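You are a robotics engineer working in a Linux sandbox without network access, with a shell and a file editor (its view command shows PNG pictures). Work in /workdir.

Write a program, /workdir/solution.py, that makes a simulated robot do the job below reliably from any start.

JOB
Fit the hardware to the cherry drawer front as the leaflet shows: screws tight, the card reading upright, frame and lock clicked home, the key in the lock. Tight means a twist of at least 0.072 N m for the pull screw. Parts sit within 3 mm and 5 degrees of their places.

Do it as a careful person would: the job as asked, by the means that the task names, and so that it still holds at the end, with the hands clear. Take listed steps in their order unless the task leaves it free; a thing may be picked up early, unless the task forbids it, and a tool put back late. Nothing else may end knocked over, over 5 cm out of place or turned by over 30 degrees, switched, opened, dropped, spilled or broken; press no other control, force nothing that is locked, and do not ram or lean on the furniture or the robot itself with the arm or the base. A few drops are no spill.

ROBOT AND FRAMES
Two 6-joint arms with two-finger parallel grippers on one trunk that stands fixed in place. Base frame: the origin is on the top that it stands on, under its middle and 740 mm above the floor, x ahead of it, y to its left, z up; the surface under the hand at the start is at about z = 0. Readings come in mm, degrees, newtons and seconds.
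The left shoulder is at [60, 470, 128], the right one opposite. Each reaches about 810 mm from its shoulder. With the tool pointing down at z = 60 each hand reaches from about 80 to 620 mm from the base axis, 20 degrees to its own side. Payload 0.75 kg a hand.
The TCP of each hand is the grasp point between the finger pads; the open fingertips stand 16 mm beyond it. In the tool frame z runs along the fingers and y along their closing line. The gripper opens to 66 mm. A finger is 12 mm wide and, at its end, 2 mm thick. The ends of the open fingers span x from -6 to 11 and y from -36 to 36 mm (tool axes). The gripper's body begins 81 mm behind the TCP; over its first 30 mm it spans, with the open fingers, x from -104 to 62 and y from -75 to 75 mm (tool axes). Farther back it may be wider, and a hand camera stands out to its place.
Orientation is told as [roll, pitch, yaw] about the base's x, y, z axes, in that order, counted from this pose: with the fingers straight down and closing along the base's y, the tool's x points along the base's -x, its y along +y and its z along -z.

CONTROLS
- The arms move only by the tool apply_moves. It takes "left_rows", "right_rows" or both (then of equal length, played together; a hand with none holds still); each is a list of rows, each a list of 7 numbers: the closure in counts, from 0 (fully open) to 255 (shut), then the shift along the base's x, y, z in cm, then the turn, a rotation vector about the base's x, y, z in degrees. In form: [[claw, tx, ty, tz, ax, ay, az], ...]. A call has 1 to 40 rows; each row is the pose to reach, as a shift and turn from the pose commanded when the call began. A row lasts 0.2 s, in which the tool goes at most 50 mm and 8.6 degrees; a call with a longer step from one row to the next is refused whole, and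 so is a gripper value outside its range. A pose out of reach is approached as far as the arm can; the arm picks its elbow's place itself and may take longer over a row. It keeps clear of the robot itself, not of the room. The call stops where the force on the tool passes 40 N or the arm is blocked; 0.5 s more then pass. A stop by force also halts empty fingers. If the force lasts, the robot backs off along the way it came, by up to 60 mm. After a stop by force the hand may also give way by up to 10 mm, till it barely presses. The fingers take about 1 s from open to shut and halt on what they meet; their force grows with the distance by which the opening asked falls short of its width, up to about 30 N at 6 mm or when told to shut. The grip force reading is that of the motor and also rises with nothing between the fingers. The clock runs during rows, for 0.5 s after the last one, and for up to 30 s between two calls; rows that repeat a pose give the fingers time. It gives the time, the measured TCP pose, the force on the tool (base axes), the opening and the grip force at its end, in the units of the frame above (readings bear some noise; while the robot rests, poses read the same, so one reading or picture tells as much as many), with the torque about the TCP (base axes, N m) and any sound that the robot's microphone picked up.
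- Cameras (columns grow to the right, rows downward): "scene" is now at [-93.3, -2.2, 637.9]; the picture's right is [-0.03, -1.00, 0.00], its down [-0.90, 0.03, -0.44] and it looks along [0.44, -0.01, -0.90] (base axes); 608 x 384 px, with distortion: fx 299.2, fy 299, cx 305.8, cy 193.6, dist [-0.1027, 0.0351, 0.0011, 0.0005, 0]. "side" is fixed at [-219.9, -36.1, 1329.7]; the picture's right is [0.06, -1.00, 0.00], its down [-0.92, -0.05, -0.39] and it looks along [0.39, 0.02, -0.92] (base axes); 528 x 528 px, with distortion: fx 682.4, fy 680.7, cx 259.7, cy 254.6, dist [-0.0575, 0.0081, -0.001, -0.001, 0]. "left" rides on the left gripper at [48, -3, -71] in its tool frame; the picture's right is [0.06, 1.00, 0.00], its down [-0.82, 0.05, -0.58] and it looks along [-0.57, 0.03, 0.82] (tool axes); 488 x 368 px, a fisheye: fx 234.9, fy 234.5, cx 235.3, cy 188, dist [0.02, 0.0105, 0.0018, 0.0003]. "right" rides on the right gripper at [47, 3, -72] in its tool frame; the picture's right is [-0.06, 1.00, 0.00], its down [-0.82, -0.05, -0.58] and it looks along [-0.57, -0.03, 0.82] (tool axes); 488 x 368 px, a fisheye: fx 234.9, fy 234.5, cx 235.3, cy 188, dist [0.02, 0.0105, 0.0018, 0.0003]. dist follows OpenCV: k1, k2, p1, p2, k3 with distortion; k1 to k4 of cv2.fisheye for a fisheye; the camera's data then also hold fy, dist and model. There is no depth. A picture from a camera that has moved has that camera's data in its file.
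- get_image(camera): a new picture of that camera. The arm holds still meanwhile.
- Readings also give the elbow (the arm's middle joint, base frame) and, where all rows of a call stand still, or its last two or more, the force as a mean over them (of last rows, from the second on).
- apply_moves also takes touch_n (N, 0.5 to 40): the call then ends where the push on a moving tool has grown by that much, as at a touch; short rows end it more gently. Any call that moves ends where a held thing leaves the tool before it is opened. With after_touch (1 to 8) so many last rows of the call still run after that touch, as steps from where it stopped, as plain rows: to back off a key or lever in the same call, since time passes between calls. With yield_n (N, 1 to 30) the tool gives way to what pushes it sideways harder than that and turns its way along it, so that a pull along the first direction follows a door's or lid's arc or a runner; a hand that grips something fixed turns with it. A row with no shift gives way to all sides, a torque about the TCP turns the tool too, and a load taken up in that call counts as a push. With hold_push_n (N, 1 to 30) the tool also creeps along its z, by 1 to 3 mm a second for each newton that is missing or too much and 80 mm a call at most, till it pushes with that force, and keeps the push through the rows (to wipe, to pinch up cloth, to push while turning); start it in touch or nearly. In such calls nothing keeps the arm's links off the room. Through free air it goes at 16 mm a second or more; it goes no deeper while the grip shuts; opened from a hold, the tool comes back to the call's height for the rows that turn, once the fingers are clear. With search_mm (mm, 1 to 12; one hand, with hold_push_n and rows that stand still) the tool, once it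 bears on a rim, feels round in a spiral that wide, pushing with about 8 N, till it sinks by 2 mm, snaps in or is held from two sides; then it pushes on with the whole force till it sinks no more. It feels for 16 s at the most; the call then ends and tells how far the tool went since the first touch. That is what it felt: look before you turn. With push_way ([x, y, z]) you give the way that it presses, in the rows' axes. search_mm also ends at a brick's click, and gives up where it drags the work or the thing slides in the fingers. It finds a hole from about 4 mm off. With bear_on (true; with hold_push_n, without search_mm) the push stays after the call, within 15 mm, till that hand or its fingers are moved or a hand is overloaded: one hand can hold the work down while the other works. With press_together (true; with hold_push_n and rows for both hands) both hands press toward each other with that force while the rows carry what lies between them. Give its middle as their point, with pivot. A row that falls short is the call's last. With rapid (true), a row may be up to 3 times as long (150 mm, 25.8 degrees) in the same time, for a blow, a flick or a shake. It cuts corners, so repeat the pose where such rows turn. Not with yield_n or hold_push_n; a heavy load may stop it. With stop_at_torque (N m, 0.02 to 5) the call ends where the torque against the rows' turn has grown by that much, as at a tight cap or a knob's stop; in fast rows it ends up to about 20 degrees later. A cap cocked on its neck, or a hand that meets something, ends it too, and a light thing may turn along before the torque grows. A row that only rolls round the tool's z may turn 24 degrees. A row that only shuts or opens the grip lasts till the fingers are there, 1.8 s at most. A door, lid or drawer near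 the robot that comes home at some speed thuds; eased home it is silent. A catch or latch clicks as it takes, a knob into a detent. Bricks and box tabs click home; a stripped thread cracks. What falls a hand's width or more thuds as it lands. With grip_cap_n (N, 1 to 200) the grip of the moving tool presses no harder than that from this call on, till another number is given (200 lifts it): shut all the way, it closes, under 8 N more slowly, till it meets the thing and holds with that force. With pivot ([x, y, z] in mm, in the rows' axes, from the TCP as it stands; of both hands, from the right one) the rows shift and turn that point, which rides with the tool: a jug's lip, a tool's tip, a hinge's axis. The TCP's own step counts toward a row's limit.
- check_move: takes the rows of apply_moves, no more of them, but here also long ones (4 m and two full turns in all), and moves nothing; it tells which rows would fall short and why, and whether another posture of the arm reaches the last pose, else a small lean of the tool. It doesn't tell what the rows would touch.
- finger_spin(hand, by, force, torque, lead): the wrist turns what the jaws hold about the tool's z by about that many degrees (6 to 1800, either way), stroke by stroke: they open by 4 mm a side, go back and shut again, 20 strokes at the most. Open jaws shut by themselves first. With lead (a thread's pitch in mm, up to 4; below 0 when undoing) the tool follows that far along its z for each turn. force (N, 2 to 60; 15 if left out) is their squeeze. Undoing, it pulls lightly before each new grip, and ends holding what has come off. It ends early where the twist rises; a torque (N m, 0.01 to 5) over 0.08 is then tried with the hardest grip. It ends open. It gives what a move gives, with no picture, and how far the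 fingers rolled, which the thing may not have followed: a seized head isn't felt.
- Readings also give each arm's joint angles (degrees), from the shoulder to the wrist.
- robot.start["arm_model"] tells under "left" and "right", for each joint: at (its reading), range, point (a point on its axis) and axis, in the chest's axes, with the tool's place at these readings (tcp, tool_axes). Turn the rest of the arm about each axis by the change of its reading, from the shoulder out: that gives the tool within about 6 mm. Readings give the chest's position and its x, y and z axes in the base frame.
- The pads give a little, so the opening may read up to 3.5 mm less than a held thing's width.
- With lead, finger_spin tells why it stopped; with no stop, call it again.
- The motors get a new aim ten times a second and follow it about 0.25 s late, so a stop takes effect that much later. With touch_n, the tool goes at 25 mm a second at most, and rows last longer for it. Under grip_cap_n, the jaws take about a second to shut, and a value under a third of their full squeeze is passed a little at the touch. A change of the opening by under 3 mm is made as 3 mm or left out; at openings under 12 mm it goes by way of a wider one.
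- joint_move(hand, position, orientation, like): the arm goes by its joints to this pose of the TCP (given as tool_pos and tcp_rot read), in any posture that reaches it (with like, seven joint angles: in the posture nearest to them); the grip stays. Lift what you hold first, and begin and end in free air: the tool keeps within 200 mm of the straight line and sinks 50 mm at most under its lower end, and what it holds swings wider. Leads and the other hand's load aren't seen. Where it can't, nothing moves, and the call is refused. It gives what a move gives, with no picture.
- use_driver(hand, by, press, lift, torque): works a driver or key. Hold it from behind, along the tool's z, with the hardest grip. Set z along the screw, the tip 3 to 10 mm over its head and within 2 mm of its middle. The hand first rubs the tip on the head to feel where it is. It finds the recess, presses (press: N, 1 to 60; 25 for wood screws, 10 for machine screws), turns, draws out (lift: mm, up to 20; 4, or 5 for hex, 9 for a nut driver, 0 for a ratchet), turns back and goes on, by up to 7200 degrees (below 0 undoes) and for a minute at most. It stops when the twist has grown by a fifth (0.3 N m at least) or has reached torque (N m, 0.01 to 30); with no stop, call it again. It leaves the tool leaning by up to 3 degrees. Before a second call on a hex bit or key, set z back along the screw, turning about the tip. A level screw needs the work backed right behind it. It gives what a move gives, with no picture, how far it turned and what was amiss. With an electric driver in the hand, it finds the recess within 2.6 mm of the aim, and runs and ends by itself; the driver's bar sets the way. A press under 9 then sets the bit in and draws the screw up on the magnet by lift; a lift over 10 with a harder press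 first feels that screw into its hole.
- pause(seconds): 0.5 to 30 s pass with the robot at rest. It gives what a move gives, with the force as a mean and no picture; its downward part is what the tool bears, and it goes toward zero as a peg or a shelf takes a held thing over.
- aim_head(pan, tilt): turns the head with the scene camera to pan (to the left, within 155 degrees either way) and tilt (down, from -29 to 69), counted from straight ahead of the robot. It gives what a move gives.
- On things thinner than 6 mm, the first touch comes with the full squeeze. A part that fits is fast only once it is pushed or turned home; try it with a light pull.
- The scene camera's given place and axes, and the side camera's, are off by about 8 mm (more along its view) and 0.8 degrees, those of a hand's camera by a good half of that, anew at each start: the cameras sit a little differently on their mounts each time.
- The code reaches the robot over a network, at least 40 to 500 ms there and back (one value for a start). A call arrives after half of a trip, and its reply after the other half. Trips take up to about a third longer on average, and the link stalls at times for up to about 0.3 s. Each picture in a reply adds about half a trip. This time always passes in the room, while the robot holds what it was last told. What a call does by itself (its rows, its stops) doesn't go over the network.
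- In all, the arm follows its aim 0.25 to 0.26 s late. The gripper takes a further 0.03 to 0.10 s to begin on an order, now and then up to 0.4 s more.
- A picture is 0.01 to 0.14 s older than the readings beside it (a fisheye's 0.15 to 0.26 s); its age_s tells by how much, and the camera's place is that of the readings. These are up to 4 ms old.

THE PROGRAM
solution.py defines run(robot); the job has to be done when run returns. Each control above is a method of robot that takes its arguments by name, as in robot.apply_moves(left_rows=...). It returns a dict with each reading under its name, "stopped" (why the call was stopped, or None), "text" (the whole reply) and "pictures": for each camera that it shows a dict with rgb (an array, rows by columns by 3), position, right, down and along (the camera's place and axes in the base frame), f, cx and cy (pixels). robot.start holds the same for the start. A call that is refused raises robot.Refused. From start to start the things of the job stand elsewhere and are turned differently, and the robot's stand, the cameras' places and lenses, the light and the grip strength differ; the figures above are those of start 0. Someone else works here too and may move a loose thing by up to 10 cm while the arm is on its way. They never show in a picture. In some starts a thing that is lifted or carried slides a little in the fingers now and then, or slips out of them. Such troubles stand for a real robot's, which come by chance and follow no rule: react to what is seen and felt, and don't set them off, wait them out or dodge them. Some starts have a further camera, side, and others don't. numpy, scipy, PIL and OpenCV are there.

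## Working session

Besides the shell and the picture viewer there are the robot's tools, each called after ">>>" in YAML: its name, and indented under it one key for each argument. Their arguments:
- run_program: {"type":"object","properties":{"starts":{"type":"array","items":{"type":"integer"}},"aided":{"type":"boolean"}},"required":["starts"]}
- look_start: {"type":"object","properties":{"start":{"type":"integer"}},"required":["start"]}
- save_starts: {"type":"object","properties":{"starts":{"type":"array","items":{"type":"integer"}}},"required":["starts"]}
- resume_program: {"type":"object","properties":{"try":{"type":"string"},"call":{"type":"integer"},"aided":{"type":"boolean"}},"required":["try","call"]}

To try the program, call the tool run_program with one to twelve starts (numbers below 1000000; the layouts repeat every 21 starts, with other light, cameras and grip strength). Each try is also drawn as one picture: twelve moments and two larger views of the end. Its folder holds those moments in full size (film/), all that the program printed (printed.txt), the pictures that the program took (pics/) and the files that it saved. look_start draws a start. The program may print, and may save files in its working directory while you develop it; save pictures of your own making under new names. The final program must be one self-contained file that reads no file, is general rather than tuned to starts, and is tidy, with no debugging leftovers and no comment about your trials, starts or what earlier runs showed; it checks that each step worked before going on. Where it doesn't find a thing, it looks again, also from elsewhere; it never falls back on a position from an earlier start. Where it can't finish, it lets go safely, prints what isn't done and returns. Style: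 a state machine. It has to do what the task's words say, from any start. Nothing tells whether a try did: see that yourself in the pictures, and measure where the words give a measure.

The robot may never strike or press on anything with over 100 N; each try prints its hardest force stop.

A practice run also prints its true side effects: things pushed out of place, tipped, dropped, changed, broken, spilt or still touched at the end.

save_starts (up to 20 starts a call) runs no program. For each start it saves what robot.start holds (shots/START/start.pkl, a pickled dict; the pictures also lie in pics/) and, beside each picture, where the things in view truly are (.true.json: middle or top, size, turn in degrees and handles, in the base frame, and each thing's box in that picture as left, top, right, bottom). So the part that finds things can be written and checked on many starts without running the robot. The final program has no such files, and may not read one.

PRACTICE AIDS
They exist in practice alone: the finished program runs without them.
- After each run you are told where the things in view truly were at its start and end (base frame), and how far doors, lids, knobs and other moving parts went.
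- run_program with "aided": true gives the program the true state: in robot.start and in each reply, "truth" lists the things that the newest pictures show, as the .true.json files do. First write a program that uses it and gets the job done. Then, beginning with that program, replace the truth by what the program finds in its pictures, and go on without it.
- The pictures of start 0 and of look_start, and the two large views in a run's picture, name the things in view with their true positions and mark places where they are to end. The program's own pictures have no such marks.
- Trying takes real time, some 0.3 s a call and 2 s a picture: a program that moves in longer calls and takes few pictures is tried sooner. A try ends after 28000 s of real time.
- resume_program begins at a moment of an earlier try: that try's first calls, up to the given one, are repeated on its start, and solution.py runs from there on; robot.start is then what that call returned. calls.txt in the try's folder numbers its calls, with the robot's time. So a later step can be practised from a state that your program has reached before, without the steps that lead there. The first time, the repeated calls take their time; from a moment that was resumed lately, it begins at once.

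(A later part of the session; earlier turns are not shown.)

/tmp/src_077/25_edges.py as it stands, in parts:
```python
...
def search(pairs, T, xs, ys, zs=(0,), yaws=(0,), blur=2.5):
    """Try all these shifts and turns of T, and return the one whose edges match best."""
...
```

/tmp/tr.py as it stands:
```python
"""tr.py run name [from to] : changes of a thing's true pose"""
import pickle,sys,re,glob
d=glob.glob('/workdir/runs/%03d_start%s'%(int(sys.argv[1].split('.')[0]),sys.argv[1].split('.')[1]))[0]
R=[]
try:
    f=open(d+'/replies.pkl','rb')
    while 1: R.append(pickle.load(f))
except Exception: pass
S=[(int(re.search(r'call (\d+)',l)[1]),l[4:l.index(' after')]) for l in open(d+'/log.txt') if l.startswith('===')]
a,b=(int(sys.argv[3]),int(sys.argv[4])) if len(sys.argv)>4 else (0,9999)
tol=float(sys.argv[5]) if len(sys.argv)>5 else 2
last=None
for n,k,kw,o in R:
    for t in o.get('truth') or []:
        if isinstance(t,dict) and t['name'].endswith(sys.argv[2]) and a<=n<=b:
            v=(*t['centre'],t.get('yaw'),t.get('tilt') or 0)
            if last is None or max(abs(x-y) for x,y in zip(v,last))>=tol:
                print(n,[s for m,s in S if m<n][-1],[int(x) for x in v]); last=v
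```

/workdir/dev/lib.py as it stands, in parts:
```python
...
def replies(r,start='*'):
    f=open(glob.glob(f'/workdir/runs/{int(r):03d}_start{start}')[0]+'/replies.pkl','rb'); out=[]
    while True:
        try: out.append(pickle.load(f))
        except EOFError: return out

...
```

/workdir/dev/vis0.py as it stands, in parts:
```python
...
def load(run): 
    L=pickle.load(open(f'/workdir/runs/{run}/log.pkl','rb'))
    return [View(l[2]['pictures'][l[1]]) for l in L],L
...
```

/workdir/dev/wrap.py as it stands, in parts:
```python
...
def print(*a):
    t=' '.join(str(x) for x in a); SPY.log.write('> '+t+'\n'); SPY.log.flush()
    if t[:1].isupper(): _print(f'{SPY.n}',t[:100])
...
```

```bash
cd /workdir && python3 /tmp/tr.py 78.99 "drawer lock" 530 960 4 | awk '{printf "%s | ", $0} NR%3==0{print ""}' | cut -c1-200 | head -40; echo; python3 dev/lg.py 78 start=99 from=553 to=612 w=130 | sed 's/ [0-9]*:[.0-9]*//g' | cut -c1-130 | grep -v "^> truth" | head -42
```

```text
530 tuck ring [220, 333, 16, -82, 0] | 554 lift lock [220, 332, 22, -83, 2] | 555 lift lock [220, 331, 32, -83, 2] | 
557 lift lock [220, 336, 22, -84, 51] | 575 lift lock [220, 336, 27, -86, 50] | 576 lift lock [220, 335, 37, -86, 50] | 
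578 lift lock [218, 335, 81, -86, 50] | 580 carry lock [394, 23, 88, -1, 50] | 582 carry lock [391, 23, 53, 0, 50] | 
584 insert lock [393, 23, 36, -1, 50] | 585 insert lock [393, 22, 40, -1, 50] | 588 insert lock [392, 22, 36, -1, 51] | 
594 insert lock [393, 22, 36, 3, 51] | 598 insert lock [394, 20, 37, -2, 51] | 604 insert lock [392, 19, 47, -2, 52] | 
606 insert lock [391, 21, 41, -1, 51] | 624 insert lock [393, 23, 36, -1, 51] | 638 insert lock [393, 19, 46, -2, 52] | 
640 insert lock [392, 20, 40, -1, 52] | 654 insert lock [393, 22, 36, -1, 52] | 662 insert lock [394, 21, 35, 3, 53] | 
664 insert lock [393, 21, 35, -2, 53] | 668 insert lock [392, 17, 47, -2, 53] | 672 insert lock [393, 21, 43, -3, 52] | 
681 insert lock [392, 22, 39, 0, 52] | 689 insert lock [392, 22, 35, -2, 53] | 693 insert lock [394, 21, 37, 2, 53] | 
699 insert lock [394, 21, 37, -3, 56] | 705 insert lock [393, 20, 45, -3, 56] | 707 insert lock [392, 22, 40, -1, 55] | 
730 insert lock [392, 22, 35, -1, 56] | 742 insert lock [394, 19, 46, -3, 56] | 744 recover lock [392, 18, 73, -4, 56] | 
745 carry lock [395, 24, 81, -2, 55] | 747 carry lock [395, 22, 57, -2, 55] | 749 insert lock [393, 18, 43, -2, 56] | 
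750 insert lock [394, 24, 39, -3, 55] | 751 insert lock [395, 21, 43, -2, 56] | 765 insert lock [393, 22, 39, -2, 56] | 
766 insert lock [394, 20, 43, -2, 56] | 772 insert lock [393, 21, 38, -2, 56] | 778 insert lock [393, 21, 36, 2, 56] | 
784 insert lock [393, 21, 35, -4, 56] | 788 insert lock [396, 19, 49, -4, 57] | 790 insert lock [394, 21, 44, -2, 56] | 
791 insert lock [393, 22, 39, -2, 56] | 794 insert lock [394, 20, 44, -2, 57] | 798 insert lock [392, 22, 35, -2, 56] | 
810 insert lock [394, 20, 47, -4, 58] | 812 insert lock [393, 21, 42, -1, 57] | 839 insert lock [393, 22, 36, -1, 58] | 
853 insert lock [395, 19, 47, -3, 58] | 855 insert lock [394, 21, 42, -2, 58] | 861 insert lock [393, 22, 37, -2, 58] | 
879 insert lock [394, 20, 46, -4, 59] | 881 insert lock [393, 21, 42, -3, 58] | 899 insert lock [392, 23, 35, -3, 58] | 
907 insert lock [393, 21, 34, -1, 68] | 911 insert lock [394, 20, 32, 1, 74] | 913 let_go lock [392, 22, 31, 113, 103] | 

##### /078_start99
> width 22.3
=== lift lock @553 t=867.6
 874.5 mv [] l [223.7 323.8 92.2] [2.6 2.3 -82.1] F[2.2 -1.2 -1.2] w0.0 g23.2 stopped in row 5 (left hand): the held thing left
> Trouble in lift: the left arm was stopped: stopped in row 5 (left hand): the held thing left the tool
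=== recover lock @557 t=874.5
=== seek lock @559 t=878.3
> hunt [226.2 337.6 15.9] -79.9 [-0.0 0.0] 0.7
=== take lock @561 t=879.7
562 879.7 check_move [] l None None FNone wNone gNone ['every row is in reach']
> grasp gap 541.1 spin -38.5 [ 0. 0. 12.] [0. 0. 0.]
 882.6 check_move [] l None None FNone wNone gNone ['every row is in reach']
> grasp gap 538.7 spin -39.4 [ 0. 0. 12.] [0. 0. 0.]
> grasp [0.1 1.1 2.8]
> width 22.5
=== lift lock @574 t=893.2
=== carry lock @579 t=899.9
> off [ 1.7 0.0 68.4 0.5 0.2 -1.0]
> off [-1.3 1.2 32.4 0.1 0.3 1.3]
=== insert lock @583 t=907.0
> off [ 0.2 -0.0 20.2 0.1 -0.0 -0.4]
> off [-0.2 0.6 15.5 0.2 0.0 -1. ]
> off [ 0.3 -0.1 15.4 -0.2 -0.2 -0.6]
> off [ 0.1 -1.1 17.0 -0.3 -0.2 2.8]
> off [ 0.0 -0.6 15.6 -0.6 -0.3 2.1 ]
> off [ 0.2 -0.8 15.1 -1.1 -0.6 2.9]
> off [ 0.8 -1.4 16.8 -0.8 -0.2 -2.6]
> off [-0.1 0.3 15.6 -0.8 -0.4 -2.7 ]
> off [-0.1 0.0 15.0 -1.0 -0.5 -2.8]
> off [-1.2 -2.0 27.1 -0.9 -0.6 -2.4]
> off [ 1.4 0.7 21.4 -0.1 0.2 -0.5 ]
```

```bash
cd /workdir && cat > /tmp/ch.py <<'EOF'
import glob,re,pickle,collections
out=collections.defaultdict(list); ring=[]
for d in sorted(glob.glob('runs/07[48]_start*')):
    R={}
    try:
        f=open(d+'/replies.pkl','rb')
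        while 1:
            r=pickle.load(f); R[r[0]]=r
    except Exception: pass
    S=[(int(re.search(r'call (\d+)',l)[1]),l[4:l.index(' after')]) for l in open(d+'/log.txt') if l.startswith('===')]
    def tr(n,name): return next((t for t in R[n][3].get('truth') or [] if isinstance(t,dict) and t['name'].endswith(name)),None)
    for n,s in S:
        if s=='carry card':
            a=tr(n,'label card'); b=tr(n+2,'label card') 
            out['card'].append((a and a['centre'][2],b and b['centre'][2]))
    seq=[]; last=None
    for (n,s),(m,_) in zip(S,S[1:]):
        if s.split()[-1] in('ring','lock'):
            ys=[(tr(k,'lock ring') or {}).get('yaw') for k in range(n+1,m+1)]; ys=[y for y in ys if y is not None]
            if ys and s.split()[0] not in('take','lift','carry','lay') :
                if last is not None and abs(ys[-1]-last)>=3: seq.append((s,ys[-1]-last))
            if ys: last=ys[-1]
    if seq: print(d[-8:],seq)
print(out)
EOF
python3 /tmp/ch.py
```

```text
_start75 [('tuck ring', -4.0), ('tuck ring', -3.0)]
_start99 [('insert lock', -5.0), ('insert lock', -4.0)]
defaultdict(<class 'list'>, {'card': [(67.0, 74.0), (64.0, 70.0), (64.0, 68.0), (65.0, 75.0), (65.0, 69.0), (70.0, 77.0), (65.0, 70.0), (64.0, 70.0), (64.0, 68.0), (62.0, 74.0), (63.0, 69.0), (69.0, 72.0), (65.0, 70.0), (65.0, 71.0), (65.0, 70.0), (64.0, 69.0), (63.0, 63.0), (273.0, 80.0), (67.0, 72.0), (64.0, 71.0), (67.0, 71.0), (64.0, 71.0), (66.0, 73.0), (64.0, 69.0), (69.0, 77.0)]})
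```

```bash
cd /workdir && ls && wc -l src/*.py && cat src/50_arm.py
```

```text
build.py
dev
keep
pics
runs
shots
solution.py
src
start0
   70 src/10_geom.py
   66 src/20_camera.py
  142 src/25_edges.py
   70 src/30_survey.py
   57 src/40_models.py
  147 src/45_parts.py
  307 src/50_arm.py
   48 src/60_turn.py
  760 src/70_job.py
 1667 total


# ---------------------------------------------------------------- arms

JOINTS = [0, 1, 3, 4, 5, 6]                     # the readings' third joint is fixed
STIFFNESS = np.array([1.9, 2.6, 4.3, .6, 1.6, .3])      # N m for each degree by which a joint trails its aim
PLAY = np.array([.18, .95, .44, .17, .25, .14])          # degrees by which friction lets it trail
PLAY_OUT = np.array([0, .002, .0003, 0, 0, 0])          # how that grows for each mm of reach beyond 400
DROOP = np.array([0, -.003, 0, 0, 0, 0])                # degrees that the arm's own weight takes, for each mm
TRUST = np.array([.15, .4, .3, .3, .16, .3])             # weight of a torque reading against the aim as commanded
SHIFTS = box(*[spaced(.8, .1)] * 3)
CLAW_STEP = .259                                        # mm by which the fingers close for each count
WRIST = (0, 0, -200)                                    # the wrist's centre in tool axes


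class Trouble(Exception):
    """A step did not work."""


class Arm:
    """One arm: its kinematics, its newest readings and its moves."""

    def __init__(self, robot, side):
        model, chest = robot.start['arm_model'][side], np.array(robot.start['chest position'])
        self.robot, self.side, self.claw, self.sounds = robot, side, 0, ''
        self.zero = np.array(model['at'])[JOINTS]
        self.points = np.array(model['point'])[JOINTS] + chest
        self.axes = np.array(model['axis'])[JOINTS]
        self.axes /= norm(self.axes, axis=1)[:, None]
        u, _, vt = np.linalg.svd(np.array(model['tool_axes']).T)
        self.tool = pose(u @ vt, model['tcp'] + chest)
        self.shoulder = self.points[0, :2]
        self.point = np.zeros(3)    # the point that is steered, in tool axes
        self.load = 0.              # newtons that the hand carries
        self.lean = np.eye(3)       # the turn from the hand's orientation as read to that as seen
        self.leans = {}             # what that was at the newest look at each thing
        self.places = {}            # newest pose of each thing on the table, as this arm finds it
        self.read(robot.start)
        self.eye = inv(self.T) @ View(robot.start['pictures'][side]).T      # the camera in tool axes

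    def read(self, reply):
        roll, pitch, yaw = reply[self.side + '_tcp_rot']
        R = rotation((0, 0, yaw)) @ rotation((0, pitch, 0)) @ rotation((roll, 0, 0)) @ DOWN
        self.T = pose(self.lean @ R, reply[self.side + '_tool_pos'])
        self.q = self.solve(self.as_read(self.T), np.array(reply[self.side + '_joint angles'])[JOINTS])
        self.width = reply[self.side + '_grip_width']
        self.reply = reply
        self.sounds += reply.get('heard') or ''
        force = reply.get(self.side + '_mean force', reply[self.side + '_contact_force'])
        self.aim = self.q + self.droop(self.T) - self.give(self.q, WRIST, force, reply[self.side + '_moment'])

    def as_read(self, T):
        return pose(self.lean.T @ T[:3, :3], T[:3, 3])

    def tilt(self, R):
        """Take the hand to be turned by R from what was thought. Returns the correction."""
        fix = turned(R, self.T[:3, 3])
        self.lean, self.T = R @ self.lean, fix @ self.T
        return fix

    def level(self, T):
        """Correct the hand's orientation by a level thing that it sees at T. Returns the correction."""
        return self.tilt(rotation(np.degrees(np.cross(T[:3, 2], (0, 0, 1)))))

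    def forward(self, q):
        """The tool's pose at these joint angles, and its change for a degree of each."""
        T, axes, points = np.eye(4), [], []
        for axis, point, angle in zip(self.axes, self.points, q - self.zero):
            axes.append(T[:3, :3] @ axis)
            points.append(apply(T, point))
            T = T @ turned(rotation(axis * angle), point)
        T = T @ self.tool
        return T, np.vstack([np.radians(np.cross(axes, T[:3, 3] - points)).T, np.transpose(axes)])

    def rates(self, q, point):
        """How a point of the tool shifts, and how the tool turns, for a degree of each joint."""
        T, J = self.forward(q)
        return J[:3] + np.radians(np.cross(J[3:].T, T[:3, :3] @ point)).T, J[3:]

    def give(self, q, point, force, moment=(0, 0, 0)):
        """By how many degrees the joints give under a force at a point of the tool."""
        shifts, turns = self.rates(q, point)
        return (np.degrees(shifts.T @ force) / 1000 + turns.T @ moment) / STIFFNESS

    def solve(self, goal, q):
        for _ in range(15):
            T, J = self.forward(q)
            error = np.r_[goal[:3, 3] - T[:3, 3], rotvec(goal[:3, :3] @ T[:3, :3].T)]
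            if norm(error) < .01:
                break
            step = np.linalg.solve(J.T @ J + 1e-4 * np.eye(6), J.T @ error)
            q = q + step / max(1, abs(step).max() / 20)
        return q

    def wrist(self, T):
        """The wrist's centre, counted from the shoulder."""
        return apply(self.as_read(T), WRIST) - self.points[1]

    def reach(self, T):
        return norm(self.wrist(T)[:2])

    def bearing(self, T):
        x, y, _ = self.wrist(T)
        return math.degrees(math.atan2(y, x))

    def spare(self, T):
        """How much farther out the hand could go at this height."""
        return math.sqrt(max(606 ** 2 - self.wrist(T)[2] ** 2, 0)) - self.reach(T)

    def reachable(self, T):
        """The pose, leaned about the fingertips as far as it takes to bring the wrist within reach."""
        axis = rotation((0, 0, self.bearing(T)))[:, 1]
        return turned(rotation(axis * np.clip(self.spare(T) - 6, -60, 0) / 3.7), apply(T, (0, 0, TIP))) @ T

    def spin(self, T):
        """The last joint's angle for a hand that points down at T."""
        return wrap(heading(T) - self.bearing(T))

    def stretch(self, A, B, step):
        """Poses from A to B, slow at both ends, turning the way that the last joint can."""
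        turn = wrap(heading(B) - heading(A))
        turn += 360 * round((self.spin(B) - self.spin(A) - turn) / 360)
        level = pose(rotation((0, 0, -turn)) @ B[:3, :3], B[:3, 3])
        count = int(1.5 * max(norm(B[:3, 3] - A[:3, 3]) / step, abs(turn) / 7.5,
                              norm(rotvec(level[:3, :3] @ A[:3, :3].T)) / 5)) + 2
        poses = []
        for f in np.arange(1, count + 1) / count:
            f = f * f * (3 - 2 * f)
            T = blend(A, level, f)
            poses.append(pose(rotation((0, 0, turn * f)) @ T[:3, :3], T[:3, 3]))
        return poses

    def droop(self, T):
        return DROOP * self.reach(T)

    def band(self, q, T):
        """The middle and half the width of the range in which aims, counted from q, leave the joints at rest."""
        sag = self.give(q, WRIST, (0, 0, -self.load - .5))
        return self.droop(T) - sag, PLAY + PLAY_OUT * (self.reach(T) - 400) + abs(sag) / 5

    def aims(self, poses):
        """What to command so that the tool follows these poses: each joint is led by its friction's
        share, and eased back at the end so that it stays put."""
        q, lead, aims = self.q, np.zeros(6), [self.forward(self.aim)[0]]
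        for T in map(self.reachable, poses):
            ahead = self.solve(self.as_read(T), q)
            middle, half = self.band(ahead, T)
            q, lead = ahead, np.clip(lead + 8 * (ahead - q), -.8 * half, .8 * half)
            last, aim = aims[-1], self.forward(q + middle + lead)[0]
            count = int(max(norm(aim[:3, 3] - last[:3, 3]) / 49, norm(rotvec(aim[:3, :3] @ last[:3, :3].T)) / 8.4)) + 1
            aims += [blend(last, aim, (i + 1) / count) for i in range(count)]
        return aims[1:] + [aims[-1], self.forward(q + middle)[0]]

    def go(self, *goals, step=36):
        poses = [self.T]
        for goal in goals:
            poses += self.stretch(poses[-1], goal, step)
        self.send(self.aims(poses[1:]))

    def send(self, aims):
        stopped = play({self: aims})
        if stopped:
            raise Trouble(f'the {self.side} arm was stopped: ' + stopped.split(';')[0])

    def rise(self, height):
        """Lift the hand by this much, or as far as it gets."""
        if height > 0:
            play({self: self.aims(self.stretch(self.T, shift(z=height) @ self.T, 12))})

    def bend(self):
        """Draw the hand in by its joints if the arm is all but stretched, as rows may not get it out of there."""
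        if self.spare(self.T) < 25:
            position = self.T[:3, 3] + rotation((0, 0, self.bearing(self.T))) @ (-50, 0, 15)
            self.read(self.robot.joint_move(hand=self.side, position=position.tolist(),
                                            orientation=self.reply[self.side + '_tcp_rot'],
                                            like=self.reply[self.side + '_joint angles']))

    def nudge(self, move, free=False):
        """Move the working point straight by a few mm. Rows that turn are followed coarsely, so these only
        shift: each is the shift that, by the joints' play, brings the point nearest to its way.
        In free air, the outcome also tells where the aims lie."""
        middle, half = self.band(self.q, self.T)
        rates, way = self.rates(self.q, self.point)[0], inv(self.forward(self.q)[1])[:, :3]
        start, aim, gone = self.q, self.aim - middle - self.q, np.zeros(6)

        def eased():
            return np.linalg.lstsq(way / half[:, None], (gone - aim) / half, rcond=None)[0]

        count = int(norm(move) / 3) + 1
        rows = [eased()]
        for f in np.r_[[.3 / norm(move)] if norm(move) > 1.5 else [], np.arange(1, count + 1) / count]:
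            row = rows[-1]
            for size in (10, 1):
                tries = row + SHIFTS * size
                strain = aim + tries @ way.T - gone
                turns = strain - np.clip(strain, -.9 * half, .9 * half)
                cost = (np.square((gone + turns) @ rates.T - f * np.asarray(move)).sum(1)
                        + 4 * np.square(turns[:, 1]) + .006 * np.square(strain / half).sum(1))
                row = tries[cost.argmin()]
            gone = gone + turns[cost.argmin()]
            rows.append(row)
        rows = rows[1:] + [rows[-1]] * 2 + [eased()] * 2
        expected = self.aim + way @ rows[-1]
        self.send([shift(*row) @ self.forward(self.aim)[0] for row in rows])
        if free:
            expected += .25 * (self.q - start - gone)
        self.aim = expected + TRUST * (self.aim - expected)

    def push(self, move, force, rows=4, hold=3):
        """Shift the hand by a few mm while the working point presses straight down with this force."""
        goal = shift(*move) @ self.T
        q = self.solve(self.as_read(goal), self.q)
        middle, half = self.band(q, goal)
        strain = self.give(q, self.point, (0, 0, -force))
        aim = q + middle + strain + np.clip(4 * (strain + q - self.q), -half, half) * (force > 0)
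        self.send([self.forward(self.aim + (aim - self.aim) * min(1, (i + 1) / rows))[0] for i in range(rows + hold)])

    def reaches(self, goal):
        """Whether the arm can come down to this pose without meeting the robot."""
        way = self.stretch(self.T, shift(z=120) @ goal, 100)[::-3][::-1] + [goal]
        rows = self.rows(self.forward(self.aim)[0], map(self.as_read, way))
        return 'last pose' not in self.robot.check_move(**{self.side + '_rows': rows})['text']

    def rows(self, start, poses):
        return [[self.claw, *((T[:3, 3] - start[:3, 3]) / 10).tolist(), *rotvec(T[:3, :3] @ start[:3, :3].T).tolist()]
                for T in poses]

    def miss(self, goal):
        """How far the working point has to go for the hand to stand at this pose."""
        return apply(goal, self.point) - apply(self.T, self.point)

    def correct(self, goal, within, height):
        """Nudge away those parts of the miss (outward, sideways, up) that are too large. True if there were any."""
        axes = rotation((0, 0, self.bearing(self.T)))
        error = self.miss(goal) @ axes
        error *= abs(error) > (within, within, height)
        if error.any():
            self.nudge(axes @ error, free=True)
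        return error.any()

    def settle(self, goal, within=.6, height=1., tries=5, lean=.9):
        """Correct the hand's pose till its readings are near the goal."""
        goal = self.reachable(goal)
        for _ in range(tries):
            if norm(self.miss(goal)) > 9 or norm(rotvec(goal[:3, :3] @ self.T[:3, :3].T)) > lean:
                self.go(goal, step=12)
            elif not self.correct(goal, within, height):
                break

    def aim_claw(self, width):
        """Set the opening for the moves to come."""
        self.claw = int(np.clip(round((66 - width) / CLAW_STEP), 0, 255))

    def grip(self, width, **options):
        self.aim_claw(width)
        play({self: [self.forward(self.aim)[0]] * 2}, **options)

    def picture(self):
        reply = self.robot.get_image(camera=self.side)
        self.sounds += reply.get('heard') or ''
        view = View(reply['pictures'][self.side])
        view.T = self.T @ self.eye
        return view

    def look(self, view=None):
        """A picture from the hand's camera, with the fingers left out."""
        view = view or self.picture()
        for body in finger_bodies(self.width):
            view.hide(self.T, body, 2)
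        return view

    def calibrate(self):
        """Find how the camera really sits on the hand, from the fingers at two openings."""
        pairs = []
        for width in (66, 42):
            self.grip(width)
            view = self.picture()
            view.T = self.eye
            pairs.append((view, finger_edges(self.width)))
        T = search(pairs, np.eye(4), spaced(20, 2), spaced(16, 2), spaced(24, 3), blur=3)
        T, match = fit(pairs, T, (10, 10, 10, .4, .4, .4), (8, 5, 3, 2, 1.5))
        if match < .6:
            raise Trouble(f'the {self.side} camera does not show the fingers clearly')
        self.eye = inv(T) @ self.eye

    def vantage(self, point, yaw, height):
        """A hand pose, this high over a point, from which the camera sees it clear of the fingers."""
        T = hand_down(*point[:2], point[2] + height, yaw) @ shift((height + 71) * .3 - 48)
        T[:2, 3] -= (T[:2, 3] - self.shoulder) / self.reach(T) * max(0, 30 - self.spare(T))
        return T


def play(aims, **options):
    """Send lists of poses, counted from each arm's present aim, as rows. Returns why it was stopped."""
    last = {arm: arm.forward(arm.aim)[0] for arm in aims}
    length = max(len(poses) for poses in aims.values())
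    for start in range(0, length, 40):
        rows = {}
        for arm, poses in aims.items():
            part = (poses + [poses[-1]] * length)[start:min(start + 40, length)]
            rows[arm.side + '_rows'], last[arm] = arm.rows(last[arm], part), part[-1]
        reply = arm.robot.apply_moves(**rows, **options)
        for arm in aims:
            arm.read(reply)
        if reply['stopped'] or 'out of reach' in reply['text']:
            return reply['stopped'] or 'out of reach'
    return None
```

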